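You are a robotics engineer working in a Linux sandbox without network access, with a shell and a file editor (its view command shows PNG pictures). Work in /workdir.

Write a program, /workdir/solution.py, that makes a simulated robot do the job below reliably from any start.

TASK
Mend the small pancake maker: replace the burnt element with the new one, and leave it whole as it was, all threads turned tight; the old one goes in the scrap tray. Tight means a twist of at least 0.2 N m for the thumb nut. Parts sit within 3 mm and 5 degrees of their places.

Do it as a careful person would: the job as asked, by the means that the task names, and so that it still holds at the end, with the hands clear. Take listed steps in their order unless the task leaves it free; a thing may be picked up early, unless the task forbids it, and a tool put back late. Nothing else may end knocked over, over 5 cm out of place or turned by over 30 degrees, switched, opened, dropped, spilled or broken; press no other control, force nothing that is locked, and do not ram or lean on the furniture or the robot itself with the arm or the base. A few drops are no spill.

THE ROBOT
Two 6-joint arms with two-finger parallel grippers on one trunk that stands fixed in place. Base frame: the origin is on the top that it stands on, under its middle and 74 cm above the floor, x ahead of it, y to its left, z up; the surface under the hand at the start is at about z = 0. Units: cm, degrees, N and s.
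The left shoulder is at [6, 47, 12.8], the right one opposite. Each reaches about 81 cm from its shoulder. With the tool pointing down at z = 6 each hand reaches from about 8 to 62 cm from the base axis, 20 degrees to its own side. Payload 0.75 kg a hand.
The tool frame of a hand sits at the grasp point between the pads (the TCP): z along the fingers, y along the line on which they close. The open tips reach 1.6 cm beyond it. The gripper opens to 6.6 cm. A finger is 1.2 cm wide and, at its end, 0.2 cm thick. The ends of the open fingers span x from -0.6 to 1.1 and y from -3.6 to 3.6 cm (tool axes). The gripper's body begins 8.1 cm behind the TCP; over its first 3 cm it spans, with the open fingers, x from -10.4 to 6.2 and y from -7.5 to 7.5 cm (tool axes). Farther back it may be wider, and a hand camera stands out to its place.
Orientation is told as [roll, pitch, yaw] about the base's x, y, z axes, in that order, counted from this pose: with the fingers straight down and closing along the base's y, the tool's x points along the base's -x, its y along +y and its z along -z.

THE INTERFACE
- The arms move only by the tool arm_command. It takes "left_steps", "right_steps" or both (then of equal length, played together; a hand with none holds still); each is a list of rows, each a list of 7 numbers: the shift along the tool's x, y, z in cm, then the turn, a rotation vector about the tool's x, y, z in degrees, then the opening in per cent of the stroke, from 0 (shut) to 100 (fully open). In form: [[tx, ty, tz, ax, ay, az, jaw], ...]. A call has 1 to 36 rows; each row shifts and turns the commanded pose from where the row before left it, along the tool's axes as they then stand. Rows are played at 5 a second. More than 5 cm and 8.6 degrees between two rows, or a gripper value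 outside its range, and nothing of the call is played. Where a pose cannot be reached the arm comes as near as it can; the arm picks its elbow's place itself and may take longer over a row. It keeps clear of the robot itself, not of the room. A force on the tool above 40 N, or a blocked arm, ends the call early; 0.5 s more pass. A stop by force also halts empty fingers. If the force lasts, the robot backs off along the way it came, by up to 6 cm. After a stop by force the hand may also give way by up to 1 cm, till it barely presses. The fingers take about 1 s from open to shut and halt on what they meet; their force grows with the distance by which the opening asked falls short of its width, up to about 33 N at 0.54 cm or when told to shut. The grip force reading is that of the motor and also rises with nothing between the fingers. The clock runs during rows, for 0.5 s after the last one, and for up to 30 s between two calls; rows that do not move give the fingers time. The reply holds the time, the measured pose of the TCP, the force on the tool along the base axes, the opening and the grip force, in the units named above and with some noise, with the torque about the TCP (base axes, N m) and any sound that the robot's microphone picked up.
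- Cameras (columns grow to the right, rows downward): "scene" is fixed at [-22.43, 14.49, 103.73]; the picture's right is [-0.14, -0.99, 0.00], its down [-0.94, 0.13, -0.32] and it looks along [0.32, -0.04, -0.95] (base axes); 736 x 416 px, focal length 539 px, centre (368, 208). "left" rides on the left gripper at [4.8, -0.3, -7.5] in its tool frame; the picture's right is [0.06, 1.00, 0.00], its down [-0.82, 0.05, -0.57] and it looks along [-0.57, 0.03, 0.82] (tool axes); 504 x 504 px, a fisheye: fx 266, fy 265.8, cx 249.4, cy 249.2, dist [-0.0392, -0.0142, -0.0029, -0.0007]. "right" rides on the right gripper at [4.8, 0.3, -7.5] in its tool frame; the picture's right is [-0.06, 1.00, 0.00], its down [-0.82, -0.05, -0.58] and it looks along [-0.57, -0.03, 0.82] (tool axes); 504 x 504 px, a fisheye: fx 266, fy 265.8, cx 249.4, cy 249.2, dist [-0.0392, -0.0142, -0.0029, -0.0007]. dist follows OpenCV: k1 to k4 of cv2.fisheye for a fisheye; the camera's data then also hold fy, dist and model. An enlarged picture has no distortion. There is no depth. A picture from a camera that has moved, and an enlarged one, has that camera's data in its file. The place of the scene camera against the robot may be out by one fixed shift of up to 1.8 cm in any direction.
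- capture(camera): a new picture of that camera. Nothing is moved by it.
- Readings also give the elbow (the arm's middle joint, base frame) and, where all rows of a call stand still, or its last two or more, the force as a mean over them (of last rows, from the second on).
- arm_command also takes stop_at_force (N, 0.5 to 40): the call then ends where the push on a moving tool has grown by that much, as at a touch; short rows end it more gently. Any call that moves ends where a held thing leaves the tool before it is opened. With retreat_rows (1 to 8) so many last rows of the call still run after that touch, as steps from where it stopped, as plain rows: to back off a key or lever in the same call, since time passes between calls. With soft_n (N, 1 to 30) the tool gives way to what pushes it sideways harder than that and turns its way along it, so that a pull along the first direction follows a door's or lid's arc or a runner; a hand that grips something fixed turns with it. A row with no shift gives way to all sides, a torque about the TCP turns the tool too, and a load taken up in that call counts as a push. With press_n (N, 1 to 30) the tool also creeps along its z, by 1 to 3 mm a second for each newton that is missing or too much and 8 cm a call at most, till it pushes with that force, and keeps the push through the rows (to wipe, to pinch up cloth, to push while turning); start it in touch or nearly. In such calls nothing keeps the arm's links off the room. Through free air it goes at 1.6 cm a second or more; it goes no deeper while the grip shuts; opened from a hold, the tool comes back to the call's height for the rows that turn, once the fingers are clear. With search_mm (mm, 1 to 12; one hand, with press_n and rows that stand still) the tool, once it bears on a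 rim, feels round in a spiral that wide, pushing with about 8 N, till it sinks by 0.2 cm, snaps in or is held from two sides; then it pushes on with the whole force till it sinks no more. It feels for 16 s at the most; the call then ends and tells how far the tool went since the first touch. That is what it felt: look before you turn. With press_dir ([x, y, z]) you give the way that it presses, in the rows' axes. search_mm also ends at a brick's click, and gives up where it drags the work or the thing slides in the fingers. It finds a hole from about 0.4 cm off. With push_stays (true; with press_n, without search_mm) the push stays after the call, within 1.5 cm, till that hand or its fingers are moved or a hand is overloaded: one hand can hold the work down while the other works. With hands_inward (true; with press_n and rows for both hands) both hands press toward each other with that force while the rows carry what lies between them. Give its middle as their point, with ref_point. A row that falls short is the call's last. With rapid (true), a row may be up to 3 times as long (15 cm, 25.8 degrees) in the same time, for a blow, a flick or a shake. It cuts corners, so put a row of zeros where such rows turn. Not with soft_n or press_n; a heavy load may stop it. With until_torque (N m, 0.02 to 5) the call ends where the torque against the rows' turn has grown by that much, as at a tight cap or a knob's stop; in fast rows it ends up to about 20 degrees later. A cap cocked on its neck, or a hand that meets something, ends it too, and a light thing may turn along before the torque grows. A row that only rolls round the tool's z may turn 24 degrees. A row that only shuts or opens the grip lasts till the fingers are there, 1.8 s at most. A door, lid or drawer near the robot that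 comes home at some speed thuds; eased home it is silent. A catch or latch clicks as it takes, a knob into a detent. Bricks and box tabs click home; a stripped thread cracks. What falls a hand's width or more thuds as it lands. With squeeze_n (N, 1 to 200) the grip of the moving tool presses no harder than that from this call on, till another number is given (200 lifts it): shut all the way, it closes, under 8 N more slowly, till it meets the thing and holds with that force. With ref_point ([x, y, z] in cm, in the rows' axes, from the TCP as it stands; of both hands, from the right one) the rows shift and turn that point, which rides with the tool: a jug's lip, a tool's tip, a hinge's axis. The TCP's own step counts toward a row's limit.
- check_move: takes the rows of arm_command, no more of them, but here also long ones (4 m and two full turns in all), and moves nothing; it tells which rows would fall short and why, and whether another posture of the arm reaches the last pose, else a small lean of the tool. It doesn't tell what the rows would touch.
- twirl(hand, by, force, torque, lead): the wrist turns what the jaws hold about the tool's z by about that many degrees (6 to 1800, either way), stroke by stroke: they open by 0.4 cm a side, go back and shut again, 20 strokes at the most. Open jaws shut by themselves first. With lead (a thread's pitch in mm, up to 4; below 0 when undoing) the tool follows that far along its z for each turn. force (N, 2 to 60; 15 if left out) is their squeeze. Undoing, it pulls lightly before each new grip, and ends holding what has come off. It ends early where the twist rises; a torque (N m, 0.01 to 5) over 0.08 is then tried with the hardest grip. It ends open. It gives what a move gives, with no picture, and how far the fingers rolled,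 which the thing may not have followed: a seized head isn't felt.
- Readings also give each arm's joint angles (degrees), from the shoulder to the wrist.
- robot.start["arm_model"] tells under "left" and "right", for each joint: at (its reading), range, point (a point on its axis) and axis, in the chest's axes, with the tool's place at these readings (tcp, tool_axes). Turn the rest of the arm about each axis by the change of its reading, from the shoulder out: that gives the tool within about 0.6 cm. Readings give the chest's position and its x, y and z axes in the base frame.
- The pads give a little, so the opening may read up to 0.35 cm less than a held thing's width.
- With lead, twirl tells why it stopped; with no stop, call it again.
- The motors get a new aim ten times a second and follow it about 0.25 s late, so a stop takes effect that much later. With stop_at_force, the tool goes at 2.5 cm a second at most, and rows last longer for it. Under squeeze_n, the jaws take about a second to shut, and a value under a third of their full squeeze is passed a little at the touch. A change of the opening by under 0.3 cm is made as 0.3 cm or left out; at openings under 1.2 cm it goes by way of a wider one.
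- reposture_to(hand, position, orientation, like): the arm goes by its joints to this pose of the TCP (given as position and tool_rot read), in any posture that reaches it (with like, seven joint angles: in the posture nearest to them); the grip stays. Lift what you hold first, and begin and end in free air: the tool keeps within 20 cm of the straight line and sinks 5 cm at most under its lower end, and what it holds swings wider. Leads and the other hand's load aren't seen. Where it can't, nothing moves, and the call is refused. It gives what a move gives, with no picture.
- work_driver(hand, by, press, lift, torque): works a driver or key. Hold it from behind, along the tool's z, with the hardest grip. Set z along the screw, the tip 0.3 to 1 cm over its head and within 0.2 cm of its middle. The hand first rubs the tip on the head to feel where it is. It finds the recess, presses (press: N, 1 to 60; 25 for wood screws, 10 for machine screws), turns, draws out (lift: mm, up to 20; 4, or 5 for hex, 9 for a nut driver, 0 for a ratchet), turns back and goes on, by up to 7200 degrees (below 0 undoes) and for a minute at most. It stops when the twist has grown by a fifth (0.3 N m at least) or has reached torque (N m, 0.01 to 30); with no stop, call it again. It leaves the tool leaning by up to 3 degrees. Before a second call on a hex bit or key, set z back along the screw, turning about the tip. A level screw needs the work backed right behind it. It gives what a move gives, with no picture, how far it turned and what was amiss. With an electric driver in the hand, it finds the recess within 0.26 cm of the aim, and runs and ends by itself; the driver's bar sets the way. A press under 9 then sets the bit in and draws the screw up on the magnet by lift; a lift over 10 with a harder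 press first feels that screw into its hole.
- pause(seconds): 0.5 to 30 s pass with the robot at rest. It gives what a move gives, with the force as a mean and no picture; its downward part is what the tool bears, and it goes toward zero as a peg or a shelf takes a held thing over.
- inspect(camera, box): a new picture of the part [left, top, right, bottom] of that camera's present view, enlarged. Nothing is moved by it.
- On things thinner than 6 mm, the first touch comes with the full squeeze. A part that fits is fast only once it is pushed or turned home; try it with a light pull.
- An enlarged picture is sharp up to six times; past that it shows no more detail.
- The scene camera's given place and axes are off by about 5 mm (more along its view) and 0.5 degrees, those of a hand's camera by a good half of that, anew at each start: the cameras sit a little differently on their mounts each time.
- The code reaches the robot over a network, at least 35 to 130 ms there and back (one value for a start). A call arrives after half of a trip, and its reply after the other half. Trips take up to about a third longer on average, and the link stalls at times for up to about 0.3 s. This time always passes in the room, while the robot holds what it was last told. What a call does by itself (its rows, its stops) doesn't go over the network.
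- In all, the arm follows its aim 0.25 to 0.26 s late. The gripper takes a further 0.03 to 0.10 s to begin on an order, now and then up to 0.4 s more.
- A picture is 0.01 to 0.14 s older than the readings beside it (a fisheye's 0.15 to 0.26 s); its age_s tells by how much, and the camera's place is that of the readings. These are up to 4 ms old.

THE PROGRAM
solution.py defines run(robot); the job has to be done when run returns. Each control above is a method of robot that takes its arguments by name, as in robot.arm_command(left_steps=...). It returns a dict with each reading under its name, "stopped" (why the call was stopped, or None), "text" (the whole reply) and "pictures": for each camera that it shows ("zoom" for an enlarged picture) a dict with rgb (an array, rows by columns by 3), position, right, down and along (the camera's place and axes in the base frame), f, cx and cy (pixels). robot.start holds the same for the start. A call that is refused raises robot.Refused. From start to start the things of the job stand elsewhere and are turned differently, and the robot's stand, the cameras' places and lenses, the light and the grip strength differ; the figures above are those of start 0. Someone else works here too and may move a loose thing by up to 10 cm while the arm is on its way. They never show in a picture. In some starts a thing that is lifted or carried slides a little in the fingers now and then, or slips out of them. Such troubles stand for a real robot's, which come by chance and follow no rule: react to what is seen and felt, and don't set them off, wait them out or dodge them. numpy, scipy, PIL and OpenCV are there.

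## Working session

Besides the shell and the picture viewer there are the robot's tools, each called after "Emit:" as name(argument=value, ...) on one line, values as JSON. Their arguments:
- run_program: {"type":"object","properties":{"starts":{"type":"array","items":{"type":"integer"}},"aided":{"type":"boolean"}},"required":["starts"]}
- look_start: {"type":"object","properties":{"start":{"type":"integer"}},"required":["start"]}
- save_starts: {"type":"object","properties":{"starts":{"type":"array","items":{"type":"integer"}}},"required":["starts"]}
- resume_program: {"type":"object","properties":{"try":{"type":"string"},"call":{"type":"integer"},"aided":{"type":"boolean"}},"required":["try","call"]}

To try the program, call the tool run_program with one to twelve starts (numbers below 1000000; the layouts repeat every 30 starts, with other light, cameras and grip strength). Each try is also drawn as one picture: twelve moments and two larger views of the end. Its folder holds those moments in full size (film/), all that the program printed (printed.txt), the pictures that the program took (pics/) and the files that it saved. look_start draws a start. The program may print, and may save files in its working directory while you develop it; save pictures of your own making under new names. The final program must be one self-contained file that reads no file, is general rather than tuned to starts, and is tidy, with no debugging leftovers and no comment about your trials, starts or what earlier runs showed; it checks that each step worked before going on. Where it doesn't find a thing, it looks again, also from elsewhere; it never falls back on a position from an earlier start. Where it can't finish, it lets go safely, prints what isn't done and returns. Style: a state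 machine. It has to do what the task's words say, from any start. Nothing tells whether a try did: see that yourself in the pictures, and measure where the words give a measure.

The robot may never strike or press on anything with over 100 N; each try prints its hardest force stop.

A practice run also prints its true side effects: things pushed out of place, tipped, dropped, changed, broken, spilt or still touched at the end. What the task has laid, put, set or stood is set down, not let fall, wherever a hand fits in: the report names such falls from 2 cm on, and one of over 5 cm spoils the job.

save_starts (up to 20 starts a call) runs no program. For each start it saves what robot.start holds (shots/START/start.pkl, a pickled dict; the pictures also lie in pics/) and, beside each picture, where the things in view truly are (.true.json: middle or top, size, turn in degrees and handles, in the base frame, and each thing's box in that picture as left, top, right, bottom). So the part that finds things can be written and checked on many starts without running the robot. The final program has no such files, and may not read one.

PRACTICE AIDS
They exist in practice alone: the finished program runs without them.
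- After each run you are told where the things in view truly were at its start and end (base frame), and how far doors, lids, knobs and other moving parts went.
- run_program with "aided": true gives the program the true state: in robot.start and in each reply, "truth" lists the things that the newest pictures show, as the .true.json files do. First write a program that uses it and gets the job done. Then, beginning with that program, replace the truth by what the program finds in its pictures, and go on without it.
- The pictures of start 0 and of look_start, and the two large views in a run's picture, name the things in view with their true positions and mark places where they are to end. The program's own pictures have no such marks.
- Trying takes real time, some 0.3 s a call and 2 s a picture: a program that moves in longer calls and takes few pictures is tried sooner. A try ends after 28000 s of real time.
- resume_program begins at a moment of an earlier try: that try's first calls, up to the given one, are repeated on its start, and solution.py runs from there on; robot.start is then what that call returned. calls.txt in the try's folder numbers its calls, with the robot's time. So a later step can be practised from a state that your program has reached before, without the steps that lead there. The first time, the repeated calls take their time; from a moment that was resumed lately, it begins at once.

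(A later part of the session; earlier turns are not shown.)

```bash
cd /workdir; ls src; cat src/p5*.py
```

```text
p0_head.py
p1_view.py
p2_parts.py
p3_arm.py
p4_room.py
p5_hands.py
p6_job.py


# ---------------------------------------------------------------- handling things

TRAVEL_HEIGHT = 11.0
LOOKOUTS = [(14, 17, 20), (24, 6, 22), (14, 6, 22), (30, 22, 22), (24, 40, 22), (-2, 20, 22)]


class Thing:
    """A loose part: where it was last seen and, while it is held, how it sits in the hand."""

    def __init__(self, part, width, area, pose=None):
        self.part, self.width, self.area, self.pose = part, width, area, pose
        self.hand = self.grip = None


def best_of(fits):
    return max((found for found in fits if found and found.good), key=lambda found: found.merit, default=None)


def other(hand):
    return HANDS[hand == "left"]


class Handler(Rig):
    """Moves the hands about the table, and finds, takes up and sets down things."""

    def __init__(self, robot):
        super().__init__(robot)
        self.room = None
        self.loads, self.lost = {}, []

    def rest(self, hand):
        return self.arms[hand].eased(pointing_down(19, 27 * SIDE[hand], 16, -45 * SIDE[hand]))

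    def way(self, hand, start, goal, height, area=GRIPPER_BODY):
        """Waypoints up to a height, across and down, keeping as clear of tall things as can be; and their cost."""
        arm = self.arms[hand]
        first, last = arm.eased(raised(start, height)), arm.eased(raised(goal, height))
        if self.room is None:
            return [first, last, goal], 0.0
        middle = (first[:3, 3] + last[:3, 3]) / 2
        detours = [[], [frame(first[:3, 3], last[:3, :3])], [frame(last[:3, 3], first[:3, :3])]]
        detours += [[frame(middle + 6 * turn((0, 0, side))[0], end[:3, :3])] for side in range(0, 360, 90) for end in (first, last)]
        unavoidable, ways = self.room.crowding(area, np.array([first, last])).max(), []
        for detour in detours:
            across = [first, *map(arm.eased, detour), last]
            passed = np.concatenate([arm.between(a, b) for a, b in zip(across, across[1:])])
            cost = self.room.crowding(area, passed).max() + 3 * max(0, *[arm.elbow_out(pose) for pose in passed[::2]]) ** 2
            ways.append((across + [goal], cost + 0.3 * len(detour)))
            if cost < unavoidable + 0.3:
                break
        return min(ways, key=lambda way: way[1])

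    def travel(self, goals, height=TRAVEL_HEIGHT, pace=4.0, **options):
        """Takes hands, with what they hold, over the low things to poses; an idle hand makes way first."""
        for hand in HANDS:
            if hand not in goals and hand not in self.loads and self.miss(hand, self.rest(hand)) > 5.0:
                self.move({hand: self.way(hand, self.arms[hand].pose, self.rest(hand), TRAVEL_HEIGHT)[0]}, rest=0)
        routes = {}
        for hand, goal in goals.items():
            load, area = self.loads.get(hand), GRIPPER_BODY
            if load:
                area = np.r_[area, np.column_stack([apply(load.grip, load.area[:, :3]), load.area[:, 3]])]
            if self.miss(hand, goal) > 2.0:
                routes[hand] = self.way(hand, self.arms[hand].pose, goal, height, area)[0]
            else:
                routes[hand] = [goal]
        self.move(routes, pace, **options)

    def locate(self, part, last=None, region=True):
        """Looks for a part, first from over its last place and then from all over the table."""
        lookouts = [(hand, pointing_down(x, y * SIDE[hand], z, 0, 25)) for x, y, z in LOOKOUTS for hand in HANDS[::-1]]
        if last is not None:
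            lookouts.sort(key=lambda lookout: length((lookout[1] - last)[:2, 3]))
        for hand, lookout in lookouts:
            if hand not in self.loads:
                self.travel({hand: self.arms[hand].eased(lookout)}, rest=2, opening=STROKE)
                found = search(self.look(hand), part, region)
                if found:
                    return found.pose
        raise Setback(part.name + " is not to be seen")

    def take(self, things, **options):
        """Shuts the hands on things, and checks that each is held."""
        self.grip(things, 0, **options)
        for hand, thing in things.items():
            arm = self.arms[hand]
            if not arm.holds(thing.width):
                raise Setback(f"the fingers did not close on {thing.part.name} as they should")
            thing.hand, thing.grip = hand, inverse(arm.pose) @ thing.pose
            self.loads[hand] = thing

    def let_go(self, hands):
        self.play({hand: [[0.0] * 6 + [100 * min(STROKE, self.arms[hand].opening + 1.4) / STROKE]] * 2 for hand in hands})
        for hand in list(hands):
            self.release(hand)

    def release(self, hand):
        thing = self.loads.pop(hand, None)
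        if thing:
            thing.pose, thing.hand = self.arms[hand].pose @ thing.grip, None

    def lose(self, thing, last):
        thing.pose = last
        self.lost.append(thing)

    def check_hold(self, hand, slack, others=(), view=None, part=None):
        """Sees how the held thing now sits in the fingers."""
        thing = self.loads[hand]
        view, part = view or self.look(hand), part or thing.part
        found = fit([view], part, view.tool @ thing.grip, NEAR, slack, others)
        if not found.good:
            found = fit([view], part, view.tool @ thing.grip, WIDE, 3 * np.array(slack), others)
        if not self.arms[hand].holds(thing.width):
            raise Setback(thing.part.name + " has slipped out")
        if found.good:
            thing.grip = inverse(view.tool) @ found.pose
        return view

    def tool_for(self, hand, pose):
        """Where a hand must be for the thing that it holds to have a pose."""
        return pose @ inverse(self.loads[hand].grip)

    def height_over(self, hand, place):
        return (inverse(place) @ self.arms[hand].pose @ self.loads[hand].grip)[2, 3]

    def let_down(self, hand, place, heights):
        """Lowers the held thing over a place, step by step; tells whether it got as far as it should."""
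        for height in heights:
            self.move({hand: self.tool_for(hand, shifted(place, height * UP))}, 0.2, rest=2)
            print("down", height, P6(inverse(place) @ self.arms[hand].pose @ self.loads[hand].grip), self.arms[hand].force)
            if self.height_over(hand, place) > height + 0.25:
                return False
        return True

    def feel_way(self, hand, place, height):
        """Feels round with the held thing where it has caught on a rim; tells whether it sank to a height."""
        down = -self.arms[hand].pose[2, :3]
        self.play({hand: [[0.0] * 7] * 2}, press_n=8, search_mm=3, press_dir=down.tolist())
        return self.height_over(hand, place) < height

    def back_off(self, hands, distance=4.0):
        self.move({hand: self.arms[hand].eased(backed_off(self.arms[hand].pose, distance)) for hand in hands}, 3.0, rest=0)
```

```bash
cd /workdir; head -c 29000 src/p6*.py
```

```text
# ---------------------------------------------------------------- the job

SURVEY_POSES = [(-4, 13, 18, 30), (0, 14, 12, 75), (3, 11, 12, -20)]
UNCALIBRATED = (2, 2, 1, 4, 4, 6)
ON_THE_SPOT = (0.5, 0.5, 0.25, 0.7, 0.7, 1.5)
NUT_GRASP = pointing_down(0, 0, 2.85)
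NUT_OPENING, NUT_TRAVEL = 4.0, 9.7
THREAD, PITCH, FACET = 2180.0, 0.1, 45.0
NUT_TORQUE, TORQUE_PER_DEGREE = 0.36, 0.0125
NUT_IN_HAND = (0.2, 0.2, 0.2, 2, 2, 0.01)
NUT_SUNK = 0.7
NUT_SEARCH = np.array([(0, 0)] * 4 + [aim for aim in ((0.2, 0), (0, 0.2), (-0.2, 0), (0, -0.2)) for _ in range(2)])
PLATE_GRASP = frame((2.3, HANDLE_Y + 0.14, HANDLE_BOTTOM + 2.08), turn((-8, 0, 0)) @ turn((0, 8, 0)) @ DOWN)
HOLES = np.array([[0, STUD_Y, RIM], [0, -STUD_Y, RIM]])
PLATE_SAG, PLATE_LIFT = 3.0, 3.6
PLATE_WATCH = pointing_down(1, -13, 13.5)
PLATE_IN_HAND, PLATE_LYING = (0.3, 0.1, 0.25, 6, 6, 2), (1, 0.3, 0.1, 0.2, 0.2, 2)
ELEMENT_GRASPS = [frame((0, 0, 3.7), turn((0, -lean, 0))) @ flat(0, 0, 0, flip) @ pointing_down(0.35, 0, 1.35)
                  for flip in (0, 180) for lean in (0, 11, 22)]
IN_HAND = (0.4, 0.2, 0.4, 2, 5, 2)
RELAY_COST = 12.0
MOST_VISITS, MOST_STEPS = 8, 50


def seat(hand):
    """Where a hand's nut sits on the maker."""
    return frame((0, SIDE[hand] * STUD_Y, PLATE_TOP))


def roll_rows(angle, jaw, rise=0.0, step=23.5):
    """Rows that roll a hand that points down anticlockwise, seen from above."""
    count = max(1, math.ceil(abs(angle) / (8.0 if rise else step)))
    return [[0, 0, -rise / count, 0, 0, -angle / count, jaw]] * count


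def about(point, vector):
    """A turn about a point."""
    return frame(point, turn(vector)) @ inverse(frame(point))


def drooping(angle):
    """The plate with its far end hanging lower than the handle by which it is held."""
    return about((0, HANDLE_Y, 4.2), (angle, 0, 0))


def upright(pose):
    """The pose stood flat on the table."""
    return flat(*pose[:2, 3], 0, yaw_of(pose))


def facing(pose, yaw=0.0):
    """Of the two poses of a part that is nearly the same when turned half round, the one nearer to a yaw."""
    return pose if abs(wrap(yaw_of(pose) - yaw)) <= 90 else pose @ flat(0, 0, 0, 180)


class Job(Handler):
    """The state machine: each state is a method that does one step, checks it and names the next."""

    def __init__(self, robot):
        super().__init__(robot)
        self.first_shots = [Shot(arm, robot.start["pictures"][hand]) for hand, arm in self.arms.items()]
        self.maker = self.tray = self.relay = self.plate_place = None
        self.socket_turn = np.eye(4)
        self.nuts = {hand: Thing(NUT, NUT_WIDTH, NUT_AREA) for hand in HANDS}
        self.plate = Thing(PLATE, HANDLE_WIDTH, PLATE_AREA)
        self.old, self.new = (Thing(part, BLOCK_WIDTH, ELEMENT_AREA) for part in (OLD, NEW))
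        self.threaded = {hand: THREAD for hand in HANDS}
        self.tight = set()
        self.presser = self.interrupted = None
        self.nut_places = {}

    def run(self, state="survey"):
        visits = []
        while state and len(visits) < MOST_STEPS and (state == "recover" or visits.count(state) < MOST_VISITS):
            visits.append(state)
            try:
                state = self.step(state)
            except (Setback, self.robot.Refused) as trouble:
                print(f"{state}: {trouble}")
                self.interrupted = self.interrupted if state == "recover" else state
                state = "recover"

    def step(self, state):
        return getattr(self, state)()

    def recover(self):
        """Frees the empty hands, finds what has been lost, and goes back to the step that was broken off."""
        for hand, thing in list(self.loads.items()):
            if hand in self.threaded and (self.interrupted != "lift_nuts" or not self.arms[hand].holds(thing.width)):
                self.release(hand)
            elif not self.arms[hand].holds(thing.width):
                self.release(hand)
                self.lose(thing, thing.pose)
        empty = [hand for hand in HANDS if hand not in self.loads]
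        self.let_go(empty)
        self.go({hand: self.arms[hand].eased(raised(self.arms[hand].pose, TRAVEL_HEIGHT)) for hand in empty}, 2.0); tr("")
        for thing in list(self.lost):
            thing.pose = self.locate(thing.part, thing.pose)
            self.lost.remove(thing)
        return self.interrupted

    # ------------------------------------------------------------ looking round

    def survey(self):
        """Finds the maker, and learns from it where the hands and their cameras truly are."""
        scenes = [self.robot.start["pictures"]["scene"]]

        def shoot_from(goals):
            self.move({hand: self.arms[hand].eased(goal) for hand, goal in goals.items()}, 4.5, rest=2, opening=STROKE)
            scenes.append(self.robot.capture(camera="scene")["pictures"]["scene"])
            return [self.shoot(hand) for hand in HANDS]

        shots = shoot_from({hand: pointing_down(14, 17 * SIDE[hand], 20, 0, 25) for hand in HANDS})
        found = best_of(search(shot.view(), MAKER, slack=UNCALIBRATED) for shot in shots)
        maker = facing(upright(found.pose if found else self.locate(MAKER)))
        for x, y, z, yaw in SURVEY_POSES:
            shots += shoot_from({hand: maker @ pointing_down(x, y * SIDE[hand], z, -yaw * SIDE[hand]) for hand in HANDS})
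        for arm in self.arms.values():
            self.calibrate_camera([shot for shot in shots if shot.arm is arm])
        for reaches in (WIDE, NEAR):
            fits = [fit([shot.view()], MAKER, maker, reaches, UNCALIBRATED) for shot in shots]
            sightings = [(shot, found) for shot, found in zip(shots, fits) if found.good]
            if len({shot.arm for shot, _ in sightings}) < 2:
                raise Setback("the maker is not seen well enough")
            maker = self.calibrate_arms(sightings, maker)
        if min(sum(shot.arm is arm for shot, _ in sightings) for arm in self.arms.values()) < 3:
            raise Setback("the maker is not seen well enough")
        self.maker = maker
        views = [shot.view() for shot in shots[:4] + self.first_shots]
        scenes = [View(scene, camera_pose(scene)) for scene in scenes]
        found = best_of(search(scene, MAKER, around(maker, 4), (2, 2, 0.1, 0.1, 0.1, 2)) for scene in scenes[:2])
        for scene in scenes:
            scene.pose = shifted(scene.pose, (maker - found.pose)[:3, 3] if found else 0)
        self.room = Room(views + scenes + [shot.view() for shot in shots[4:]], around(maker, 10.5))
        elsewhere = ~around(maker, 14)
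        for thing, part in ((None, TRAY), (self.new, NEW)):
            found = best_of(search(view, part, elsewhere) for view in views[1::2])
            pose = found.pose if found else self.locate(part, region=elsewhere)
            if thing:
                thing.pose = pose
            else:
                self.tray = upright(pose)
        return "plan_places"

    def taken(self, without=None):
        """The discs of the table that the known things stand on."""
        things = [thing for thing in (self.plate, self.old, self.new, *self.nuts.values())
                  if thing is not without and thing.pose is not None and not thing.hand]
        return np.vstack([discs(MAKER_AREA, self.maker), discs(TRAY_AREA, self.tray)]
                         + [discs(thing.area, thing.pose) for thing in things])

    def effort(self, hand, tool):
        return self.arms[hand].strain(tool) + self.room.crowding(GRIPPER_BODY, tool)

    def plan_places(self):
        """Chooses free places on the table for the plate and the nuts, leaving one for passing an element on."""
        self.old.pose = self.maker
        taken = self.taken()
        passing = self.plan_move(self.old, self.tray_places())[2]
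        if length((passing - self.tray)[:2, 3]) > 3:
            taken = np.r_[taken, discs(ELEMENT_AREA + [0, 0, 0, 1], passing)]
        start = self.maker @ PLATE_GRASP
        places = np.array([flat(x, y, -HANDLE_BOTTOM, yaw_of(self.maker) + yaw) for x, y in GRID[::3, ::3].reshape(-1, 2)
                           for yaw in range(-120, 121, 15) if y > -5])
        costs = 4 * np.maximum(0, 2.0 - self.room.space(PLATE_AREA, places, taken)) ** 2
        costs += 0.03 * np.linalg.norm((places @ frame((0, -HANDLE_Y, 0)) - self.maker @ frame((0, -HANDLE_Y, 0)))[:, :2, 3], axis=1)
        costs += 0.03 * np.linalg.norm((places @ PLATE_GRASP - start)[:, :2, 3], axis=1)
        near = np.argsort(costs)[:1500]
        costs[near] += [self.effort("left", place @ PLATE_GRASP) for place in places[near]]
        near = near[np.argsort(costs[near])[:12]]
        area = np.column_stack([apply(inverse(PLATE_GRASP), PLATE_AREA[:, :3]), PLATE_AREA[:, 3]])
        costs[near] += [self.way("left", start, place @ PLATE_GRASP, TRAVEL_HEIGHT, area)[1] for place in places[near]]
        self.plate_place = places[near[costs[near].argmin()]]
        print("plate place", P6(self.plate_place), costs[near], "passing", P6(passing))
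        taken = np.r_[taken, discs(PLATE_AREA, self.plate_place), discs(NUT_AREA, self.plate_place @ PLATE_GRASP)]
        for hand in HANDS:
            stud = self.maker @ seat(hand)
            places = np.array([flat(x, y) for x, y in GRID[around(stud, 16)][::2] if SIDE[hand] * (y - stud[1, 3]) > -1])
            costs = 4 * np.maximum(0, 1.2 - self.room.space(NUT_AREA, places, taken)) ** 2
            costs += 0.2 * np.linalg.norm((places - stud)[:, :2, 3], axis=1)
            near = np.argsort(costs)[:150]
            costs[near] += [self.effort(hand, place @ NUT_GRASP) for place in places[near]]
            self.nut_places[hand] = places[near[costs[near].argmin()]]
            print("nut place", P6(self.nut_places[hand]), costs[near].min())
        return "undo_nuts"

    def see_maker(self, view, part, others=()):
        """The maker's pose as one hand's camera has it."""
        found = fit([view], part, self.maker, NEAR, ON_THE_SPOT, others)
        if not found.good:
            found = best_of([fit([view], part, self.maker, WIDE, others=others), search(view, part, around(self.maker, 14))])
        if not found:
            self.maker = facing(upright(self.locate(part, self.maker)))
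            raise Setback("the maker was not where it had been")
        moved = length((found.pose - self.maker)[:2, 3])
        self.maker = facing(upright(found.pose))
        if moved > 1.5:
            raise Setback("the maker has moved")
        return facing(found.pose)

    # ------------------------------------------------------------ the nuts

    def roll_range(self, hands):
        """The yaws between which these hands can roll side by side."""
        ends = [sorted(yaw_of(arm.pose @ frame(axes=DOWN)) + (limit - arm.joints[5]) * np.sign(arm.axes[5, 2])
                       for limit in (-168, 168)) for arm in map(self.arms.get, hands)]
        return max(-120, *[low for low, _ in ends]), min(120, *[high for _, high in ends])

    def nut_on_stud(self, hand, maker):
        return maker @ seat(hand) @ frame((0, 0, PITCH * (THREAD - np.clip(self.threaded[hand], 0, THREAD)) / 360))

    def see_nuts(self, hands):
        """Brings the open hands over the nuts on the maker; gives each nut's height over its seat."""
        self.travel({hand: backed_off(self.maker @ seat(hand) @ NUT_GRASP, 3.3) for hand in hands}, rest=2, opening=STROKE)
        heights = {}
        for hand in hands:
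            view = self.look(hand)
            maker = self.see_maker(view, LIDDED, [(NUT, self.nut_on_stud(own, self.maker)) for own in self.threaded])
            found = fit([view], NUT, self.nut_on_stud(hand, maker), CLOSE, (0.15, 0.15, 0.3, 0.5, 0.5, 0.01))
            if not found.good:
                del self.threaded[hand]
                self.lose(self.nuts[hand], maker @ seat(hand))
                raise Setback("a nut is not on its stud")
            heights[hand] = (inverse(maker @ seat(hand)) @ found.pose)[2, 3]
            self.nuts[hand].pose = flat(*found.pose[:2, 3], self.nut_on_stud(hand, maker)[2, 3])
        print("nut heights", heights, self.threaded); tr("nut")
        return heights

    def reach_for_nuts(self, hands, yaw=0.0):
        """Lowers the open fingers round the nuts; gives the poses that the hands are to have."""
        grasps = {hand: self.nuts[hand].pose @ flat(0, 0, 0, yaw) @ NUT_GRASP for hand in hands}
        self.move({hand: backed_off(grasp, 2.4) for hand, grasp in grasps.items()}, 3.0, opening=NUT_OPENING + 0.5)
        self.move({hand: backed_off(grasp, 0.8) for hand, grasp in grasps.items()}, 0.8)
        self.move(grasps, 0.4, opening=NUT_OPENING); show(self, *hands)
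        return grasps

    def take_nuts(self, hands):
        self.take({hand: self.nuts[hand] for hand in hands}, squeeze_n=200)

    def stroke(self, grasps, angle, back, drifts):
        """Rolls the hands that hold the nuts by an angle, anticlockwise if positive, then opens and rolls them back."""
        rows, jaw = {}, 100 * NUT_OPENING / STROKE
        for hand in grasps:
            rise = PITCH * angle / 360 * UP
            grasps[hand] = shifted(grasps[hand], rise)
            rows[hand] = (roll_rows(angle, 0) + [[0.0] * 7, [0.0] * 6 + [jaw]] + roll_rows(back[hand], jaw)
                          + [[*(rise + 0.5 * drifts[hand]) @ grasps[hand][:3, :3], 0, 0, 0, jaw]])
            self.release(hand)
        stopped = self.play(rows); show(self, *grasps)
        for hand in grasps:
            self.threaded[hand] -= angle
        if stopped:
            raise Setback("a stroke was stopped: " + stopped)

    def spin_nuts(self, grasps, total, span):
        """Turns the nuts on their studs by about an angle, in strokes of whole facets so that no grip twists them."""
        while abs(total) >= FACET:
            angle = math.copysign(min(abs(total), span) // FACET * FACET, total)
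            drifts = {hand: (grasp - self.arms[hand].pose)[:3, 3] for hand, grasp in grasps.items()}
            self.take_nuts(grasps)
            self.stroke(grasps, angle, dict.fromkeys(grasps, -angle), drifts)
            total -= angle

    def undo_nuts(self):
        """Unscrews the nuts, pulling lightly in the last stroke so that they leave their threads."""
        hands = list(self.threaded)
        if not hands:
            return "take_plate_off"
        for hand, height in self.see_nuts(hands).items():
            self.threaded[hand] = max(self.threaded[hand], min(THREAD, THREAD - 360 * (height + 0.05) / PITCH))
        low, high = self.roll_range(hands)
        self.spin_nuts(self.reach_for_nuts(hands, low), max(0.0, min(self.threaded.values()) - 20), high - low)
        self.take_nuts(hands); tr("nut")
        self.nudge({hand: 0.35 * UP for hand in hands})
        self.play({hand: roll_rows(32, 0, 0.25) + roll_rows(high - low - 32, 0) for hand in hands}, until_torque=0.25); show(self); tr("nut")
        for hand in hands:
            self.threaded[hand] = max(0.0, self.threaded[hand] + low)
        return "lift_nuts"

    def lift_nuts(self):
        """Lifts the nuts a little and sees whether they have left their studs; lets go of those that have not."""
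        height, hands = PLATE_TOP + 1.4 + NUT_GRASP[2, 3], list(self.loads)
        self.move({hand: raised(self.arms[hand].pose, height) for hand in hands}, 0.6, rest=0)
        self.play({hand: roll_rows(-yaw_of(self.arms[hand].pose @ frame(axes=DOWN)), 0) + [[0.0] * 7] for hand in hands})
        stuck = []
        for hand in hands:
            view = self.check_hold(hand, NUT_IN_HAND)
            held = view.tool @ self.nuts[hand].grip
            found = fit([view], LIDDED, self.maker, NEAR, (1, 1, 1, 3, 3, 3), [(NUT, held)])
            print("over seat", (inverse(found.pose @ seat(hand)) @ held)[:3, 3]); show(self, hand)
            if found.good and (inverse(found.pose @ seat(hand)) @ held)[2, 3] < 0.8:
                stuck.append(hand)
            else:
                self.threaded.pop(hand, None)
        self.move({hand: shifted(self.arms[hand].pose, (0.5 - self.height_over(hand, self.maker @ seat(hand))) * UP) for hand in stuck}, 0.4)
        self.let_go(stuck)
        self.back_off(stuck)
        return "park_nuts"

    def park_nuts(self):
        """Stands the nuts that are in the hands on the table."""
        hands = list(self.loads)
        self.travel({hand: self.nut_places[hand] @ backed_off(NUT_GRASP, 0.8) for hand in hands}, NUT_TRAVEL, 3.0)
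        self.move({hand: shifted(self.arms[hand].pose, -(self.height_over(hand, np.eye(4)) + 0.05) * UP) for hand in hands}, 0.5)
        self.let_go(hands)
        self.back_off(hands)
        return "undo_nuts"

    def fetch_nuts(self, hands):
        self.travel({hand: flat(*self.nuts[hand].pose[:2, 3]) @ backed_off(NUT_GRASP, 4.5) for hand in hands}, rest=2, opening=STROKE)
        for hand in hands:
            self.nuts[hand].pose = flat(*self.nuts[hand].pose[:2, 3])
            self.find_again(hand, self.nuts[hand])
            self.nuts[hand].pose = flat(*self.nuts[hand].pose[:3, 3])
        self.reach_for_nuts(hands)
        self.take_nuts(hands)

    def see_stud(self, hand):
        """Where the seat round a hand's stud is, as that hand's camera has it."""
        view = self.check_hold(hand, (0.2, 0.2, 0.15, 0.5, 0.5, 0.01))
        others = [(NUT, view.tool @ self.nuts[hand].grip)]
        guess = self.see_maker(view, LIDDED, others) @ seat(hand)
        found = fit([view], STUD, guess, CLOSE, (0.15, 0.15, 0.02, 0.1, 0.1, 0.01), others)
        return (found.pose if found.good else guess)[:3, 3]

    def set_nuts_on(self):
        """Brings the nuts to the studs, slides them about under a light push till they sink, and starts them."""
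        hands = [hand for hand in HANDS if hand not in self.threaded]
        if any(hand not in self.loads for hand in hands):
            self.fetch_nuts([hand for hand in hands if hand not in self.loads])
        self.travel({hand: self.maker @ seat(hand) @ frame((2.2, 0, 0)) @ backed_off(NUT_GRASP, 1.8) for hand in hands},
                    NUT_TRAVEL, 3.0, rest=2)
        studs = {hand: self.see_stud(hand) for hand in hands}

        def offset(hand):
            return (self.arms[hand].pose @ self.nuts[hand].grip)[:3, 3] - studs[hand]

        def push(hand, force):
            return -0.025 * max(0.0, force - self.arms[hand].force[2]) * UP

        for height in (1.5, 1.15, 0.8, 0.45):
            self.move({hand: pointing_down(*studs[hand] + height * UP - DOWN @ self.nuts[hand].grip[:3, 3]) for hand in hands}, 0.4, rest=2)
        print("down", height, *[offset(hand) for hand in hands], [float(self.arms[hand].force[2]) for hand in hands])
        for aim in NUT_SEARCH:
            caught = [hand for hand in hands if offset(hand)[2] > NUT_SUNK]
            if caught:
                self.nudge({hand: np.r_[np.clip(2.0 * (aim - offset(hand)[:2]), -0.3, 0.3), 0] + push(hand, 5) for hand in caught})
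                print("nudged", *[offset(hand) for hand in hands], [float(self.arms[hand].force[2]) for hand in hands])
        self.nudge({hand: push(hand, 8) for hand in hands}); tr("nut")
        angle = self.roll_range(hands)[0]
        self.play({hand: roll_rows(angle, 0) for hand in hands}, until_torque=0.25)
        print("rolled", *[offset(hand) for hand in hands], [float(self.arms[hand].force[2]) for hand in hands]); tr("nut")
        sunk = [hand for hand in hands if offset(hand)[2] < NUT_SUNK]
        self.nudge({hand: (0.25 if hand in sunk else 1.5) * UP for hand in hands})
        self.threaded.update(dict.fromkeys(sunk, -angle))
        self.let_go(sunk)
        self.back_off(sunk, 3.0)
        if sunk != hands:
            raise Setback("a nut does not go onto its stud")
        return "tighten_nuts"

    def twist(self, hand, span):
        """Rolls a hand that holds its nut clockwise, by a span at most, till the nut is tight; gives the angle rolled."""
        arm = self.arms[hand]
        start = arm.joints[5]
        self.play({hand: roll_rows(-5, 0) + [[0.0] * 7] * 2})
        friction = min(0.1, arm.moment[2])
        self.play({hand: roll_rows(50 - span, 0, step=12)}, until_torque=0.1)
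        while abs(arm.joints[5] - start) < span - 15 and arm.holds(NUT_WIDTH) and hand not in self.tight:
            missing = NUT_TORQUE + friction - arm.moment[2]
            if self.play({hand: roll_rows(-np.clip(missing / TORQUE_PER_DEGREE + 2, 2, 14), 0, step=7) + [[0.0] * 7] * 2}):
                raise Setback("a hand was stopped while tightening")
            print("twist", hand, round(arm.joints[5] - start), friction, arm.moment[2], arm.opening)
            if arm.moment[2] - friction >= NUT_TORQUE:
                self.tight.add(hand)
        return abs(arm.joints[5] - start)

    def tighten_nuts(self):
        """Runs the nuts down, then tightens one at a time while the other hand holds the maker still by the other."""
        if len(self.threaded) < 2:
            return "set_nuts_on"
        self.see_nuts(HANDS)
        low, high = self.roll_range(HANDS)
        grasps = self.reach_for_nuts(HANDS, high)
        self.spin_nuts(grasps, min(0.0, max(self.threaded.values()) + 70 - THREAD), high - low)
        for _ in range(4):
            self.take_nuts(HANDS); tr("nut")
            rolled = {hand: 0.0 if hand in self.tight else self.twist(hand, high - low) for hand in HANDS}; tr("nut", "maker")
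            for hand in HANDS:
                self.threaded[hand] += rolled[hand]
            if len(self.tight) == 2:
                self.let_go(HANDS)
                return "check_work"
            self.stroke(grasps, 0.0, rolled, dict.fromkeys(HANDS, 0.0))
        raise Setback("a nut does not get tight")

    def check_work(self):
        """Sees that the nuts are down on the plate, and takes the hands away."""
        self.back_off(HANDS, 3.0)
        if max(self.see_nuts(HANDS).values()) > 0.45:
            raise Setback("a nut is not down on the plate")
        self.travel({hand: self.rest(hand) for hand in HANDS})
        print("The pancake maker is mended.")

    # ------------------------------------------------------------ the plate

    def find_again(self, hand, thing, others=()):
        """Sees a thing from the hand that is about to take it; it is a setback if it is not about where it was."""
        view, last = self.look(hand), thing.pose
        found = fit([view], thing.part, last, NEAR, others=others)
        if not found.good or found.share < 0.72:
            found = best_of([found, fit([view], thing.part, last, WIDE, others=others), search(view, thing.part, around(last, 14))])
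        thing.pose = found.pose if found else self.locate(thing.part, last)
        if thing is self.plate:
            thing.pose = facing(thing.pose, yaw_of(last))
        change = inverse(last) @ thing.pose
        if not found or length(apply(change, thing.part.middle) - thing.part.middle) > 2.0 or length(turn_of(change[:3, :3])) > 15:
            raise Setback(thing.part.name + " is not where it was")
        return view

    def take_plate(self):
        """Has the plate level in the left hand, held deep by its handle, close beside the strap."""
        arm, plate = self.arms["left"], self.plate
        if not plate.hand:
            self.travel({"left": backed_off(plate.pose @ PLATE_GRASP, 5.8)}, rest=2, opening=STROKE)
            view = self.find_again("left", plate, [(BASE, self.maker)])
            for level in (0.0, -HANDLE_BOTTOM):
                if tilt_of(plate.pose) < 5 and abs(plate.pose[2, 3] - level) < 1.2:
                    plate.pose = fit([view], PLATE, shifted(upright(plate.pose), level * UP), NEAR, PLATE_LYING, [(BASE, self.maker)]).pose
            grasp = raised(plate.pose @ PLATE_GRASP, 1.9)
            beside = shifted(grasp, plate.pose[:3, 0])
            self.settle({"left": shifted(beside, 3.2 * UP)}, 0.15, opening=HANDLE_WIDTH + 1.2)
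            self.move({"left": shifted(beside, 0.35 * UP)}, 1.0)
            self.move({"left": [shifted(grasp, 0.35 * UP), grasp]}, 0.3, rest=2); show(self, "left")
            self.take({"left": plate}, squeeze_n=200)
            self.check_hold("left", PLATE_LYING, [(BASE, self.maker)])
            print("grip", T6(inverse(plate.grip)))
            lying = arm.pose @ plate.grip
            plate.grip = plate.grip @ drooping(PLATE_SAG)
            self.move({"left": [self.tool_for("left", shifted(lying, height * UP)) for height in (0.4, 3.0)]}, 0.4, rest=2); tr("plate", "maker")
        for _ in range(3):
            self.check_hold("left", PLATE_IN_HAND, [(BASE, self.maker)], part=PLATE_HELD)
            held = arm.pose @ plate.grip
            print("grip", T6(inverse(plate.grip)), arm.opening)
            self.move({"left": self.tool_for("left", shifted(upright(held), max(held[2, 3], PLATE_LIFT) * UP))}, 0.8, rest=2); tr("plate")
            if tilt_of(held) < 2.0:
                break

    def take_plate_off(self):
        """Lifts the plate off the studs and lays it aside."""
        self.plate.pose = self.maker if self.plate.pose is None else self.plate.pose
        self.take_plate()
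        self.travel({"left": self.tool_for("left", shifted(self.plate_place, 1.5 * UP))}, self.arms["left"].pose[2, 3], 1.8, rest=2)
        self.check_hold("left", PLATE_IN_HAND, part=PLATE_HELD); tr("plate")
        self.lay_plate(self.plate_place)
        return "scrap_old"

    def lay_plate(self, place):
        """Lets the plate down till it bears, takes its weight off the wrist and lets go."""
        self.move({"left": [raised(self.tool_for("left", pose), 2.0) for pose in (place, place @ drooping(PLATE_SAG))]}, 0.4); tr("plate"); show(self, "left")
        self.let_go(["left"])
        beside = shifted(self.arms["left"].pose, 0.6 * place[:3, 0] + 0.2 * UP)
        self.move({"left": [beside, self.arms["left"].eased(shifted(beside, 4.0 * UP))]}, 2.0, rest=0)
        self.plate.pose = place

    def watch_plate(self, makers, views=None):
        """Sees from both hands how the held plate lies to the maker, which each of them has seen before."""
        views = views or {hand: self.look(hand) for hand in HANDS}
        views["right"].pose = makers["left"] @ inverse(makers["right"]) @ views["right"].pose
        tool = views["left"].tool
        found = fit(list(views.values()), PLATE_HELD, tool @ self.plate.grip, NEAR, PLATE_IN_HAND, [(BASE, makers["left"])])
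        if not found.good or not self.arms["left"].holds(HANDLE_WIDTH):
            raise Setback("the plate is not seen over the maker")
        self.plate.grip = inverse(tool) @ found.pose
        print("rel", P6(inverse(makers["left"]) @ found.pose), "holes", (apply(inverse(makers["left"]) @ found.pose, HOLES) - HOLES).ravel())
        return apply(inverse(makers["left"]) @ found.pose, HOLES) - HOLES

    def put_plate_on(self):
        """Brings the plate back and lets its holes down over the studs, while the right hand watches the far one."""
        self.take_plate()
        self.travel({"left": self.tool_for("left", self.maker @ frame((2.0, 0, PLATE_LIFT))), "right": self.maker @ PLATE_WATCH},
                    self.arms["left"].pose[2, 3], 1.8, rest=2)
        views = {hand: self.look(hand) for hand in HANDS}
        held = views["left"].tool @ self.plate.grip
        makers = {hand: self.see_maker(views[hand], BASE, [(PLATE, held)]) for hand in HANDS[::-1]}
        maker = makers["left"]
        self.watch_plate(makers, views)
        for heights in [(2.3, 1.8)] + [(1.7,)] * 4:
            for height in heights:
                self.move({"left": self.tool_for("left", shifted(maker, height * UP))}, 0.4, rest=2)
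                self.watch_plate(makers)
            self.let_down("left", maker, (1.5, 1.2, 0.8))
            if self.watch_plate(makers)[:, 2].max() < 1.1:
                self.lay_plate(maker); tr("plate", "maker")
                return "set_nuts_on"
        raise Setback("the plate does not go over the studs")

    # ------------------------------------------------------------ the elements

    def fetch_element(self, thing, goals):
        """Has an element in a hand, clear of where it lay; gives that hand and the place to take the element to."""
        hand, grasp, place = self.plan_move(thing, goals)
        if not thing.hand:
            arm, others = self.arms[hand], [(BASE, self.maker)]
            hover = arm.eased(backed_off(thing.pose @ grasp, 6.0))
            self.travel({hand: hover}, rest=2, opening=STROKE)
            view = self.find_again(hand, thing, others)
            self.settle({hand: backed_off(thing.pose @ grasp, 2.8)}, 0.15, opening=BLOCK_WIDTH + 1.4, rest=2)
            found = fit([view, self.look(hand)], thing.part, thing.pose, CLOSE, others=others)
            if not found.good:
                raise Setback(thing.part.name + " is not where it was")
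            thing.pose = found.pose
            self.settle({hand: thing.pose @ grasp}, pace=1.0)
            self.take({hand: thing}, squeeze_n=200)
```

```bash
cd /workdir; tail -c +29001 src/p6*.py
```

```text
            self.move({hand: [shifted(arm.pose, 1.6 * UP), arm.eased(shifted(arm.pose, 3.0 * UP))]}, 0.6, rest=2)
        self.check_hold(hand, IN_HAND, [(BASE, self.maker)])
        return hand, place

    def lay_element(self, hand, place):
        """Sets the element in a hand down on its pins."""
        self.travel({hand: self.tool_for(hand, shifted(place, 1.0 * UP))}, 10.0, 3.0, rest=2)
        self.check_hold(hand, IN_HAND)
        self.move({hand: self.tool_for(hand, shifted(place, -0.1 * UP))}, 0.5)
        self.let_go([hand])
        self.back_off([hand])

    def scrap_old(self):
        """Pulls the burnt element and brings it to the tray, by way of the table if one hand can't reach both."""
        hand, place = self.fetch_element(self.old, self.tray_places())
        self.lay_element(hand, place)
        return "fit_new" if length((place - self.tray)[:2, 3]) < 3 else "scrap_old"

    def fit_new(self):
        """Brings the new element to the maker, by way of the table if one hand can't reach both."""
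        hand, place = self.fetch_element(self.new, [self.maker @ self.socket_turn])
        if length((place - self.maker)[:2, 3]) < 3:
            return "plug_in"
        self.lay_element(hand, place)
        return "fit_new"

    def plug_in(self):
        """Lines the new element's pins up with the socket, lets them in and lets go."""
        hand = self.new.hand
        if not hand:
            return "fit_new"
        self.travel({hand: self.tool_for(hand, shifted(self.maker @ self.socket_turn, 3.0 * UP))}, 10.5, 3.0, rest=2)
        for height in (2.2, 1.7, 1.4):
            view = self.look(hand)
            home = self.see_maker(view, BASE, [(NEW, view.tool @ self.new.grip)]) @ self.socket_turn
            self.check_hold(hand, (0.2, 0.1, 0.2, 1, 3, 1), [(BASE, self.maker)], view, NEW_INSIDE)
            print("rel", P6(inverse(home) @ view.tool @ self.new.grip))
            self.move({hand: self.tool_for(hand, shifted(home, height * UP))}, 0.4, rest=2)
        if not self.let_down(hand, home, (1.0, 0.6)) and not self.feel_way(hand, home, 0.7):
            raise Setback("the pins do not go into the socket")
        self.let_down(hand, home, (0.3,))
        self.let_go([hand])
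        self.back_off([hand], 3.5)
        self.presser = hand
        return "press_home"

    def press_home(self):
        """Presses on the element's block with the fingertips till it snaps in."""
        hand = self.presser
        arm = self.arms[hand]
        yaw = min((0, 180), key=lambda yaw: length(turn_of((inverse(arm.pose) @ self.maker @ pointing_down(0, 0, 0, yaw))[:3, :3])))
        press = flat(0, 0, 0, yaw) @ pointing_down(0.35, 0, 6.5)
        snapped = False
        for force in (28, 33, 38, None):
            self.travel({hand: self.maker @ backed_off(press, 2.0)}, rest=2, opening=STROKE)
            view = self.look(hand)
            maker = self.see_maker(view, BASE, [(NEW, self.maker @ self.socket_turn)])
            found = fit([view], NEW_INSIDE, shifted(maker @ self.socket_turn, 0.1 * UP), CLOSE, (0.1, 0.1, 0.3, 2, 2, 2), [(BASE, maker)])
            proud = (inverse(maker) @ found.pose)[2, 3]
            print("proud", proud); tr("new")
            if not found.good or proud > 0.8:
                self.new.pose = self.locate(NEW, self.maker)
                return "fit_new"
            if snapped or force is None and proud < 0.1:
                self.back_off([hand])
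                return "put_plate_on"
            if force is None:
                raise Setback("the new element does not snap in")
            self.move({hand: maker @ backed_off(press, 1.2)}, 1.0, opening=2.0, rest=3)
            self.move({hand: maker @ press}, 0.3)
            self.heard = ""
            for _ in range(6):
                self.go({hand: shifted(arm.pose, -0.03 * min(force - arm.force[2], 16) * UP)}, 0.2, rest=2)
                show(self, hand)
                snapped = "snap" in self.heard
                if snapped or arm.force[2] > force - 1:
                    break

    def tray_places(self):
        return [self.tray @ flat(0, 0, TRAY_FLOOR, yaw) @ ON_ITS_PINS for yaw in range(0, 360, 30)]

    def plan_move(self, thing, goals):
        """The hand, the grasp and the place for an element's next move: to a goal, or to where the other hand can take it on."""
        def efforts(hand, poses, grasps=ELEMENT_GRASPS):
            return np.array([[self.effort(hand, pose @ grasp) for grasp in grasps] for pose in poses])

        spots = np.array([flat(x, y) for x, y in GRID[::2, ::2].reshape(-1, 2)
                          if all(length(arm.shoulder[:2] - (x, y)) < 62 for arm in self.arms.values())])
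        cramp = 4 * np.maximum(0, 2.0 - self.room.space(ELEMENT_AREA, spots, self.taken(thing))) ** 2
        roomy = np.argsort(cramp + 0.02 * np.abs(spots[:, 1, 3]))[:30]
        stops = [spot @ flat(0, 0, 0, yaw) @ ON_ITS_PINS for spot in spots[roomy] for yaw in range(0, 360, 45)]
        plans = []
        for hand in [thing.hand] if thing.hand else HANDS:
            grasps = [inverse(thing.grip)] if thing.hand else ELEMENT_GRASPS
            taking = 0 if thing.hand else efforts(hand, [thing.pose])
            handing_on = (efforts(other(hand), stops) + efforts(other(hand), goals).min(axis=0)).min(axis=1)
            extra = np.r_[np.zeros(len(goals)), RELAY_COST + handing_on + np.repeat(cramp[roomy], 8)]
            costs = taking + efforts(hand, goals + stops, grasps) + extra[:, None]
            place, grasp = np.unravel_index(costs.argmin(), costs.shape)
            plans.append((costs.min(), hand, grasps[grasp], (goals + stops)[place]))
        print("plans", [(round(p[0], 1), p[1], P6(p[3])) for p in plans])
        return min(plans, key=lambda plan: plan[0])[1:]


def run(robot):
    Job(robot).run()
```

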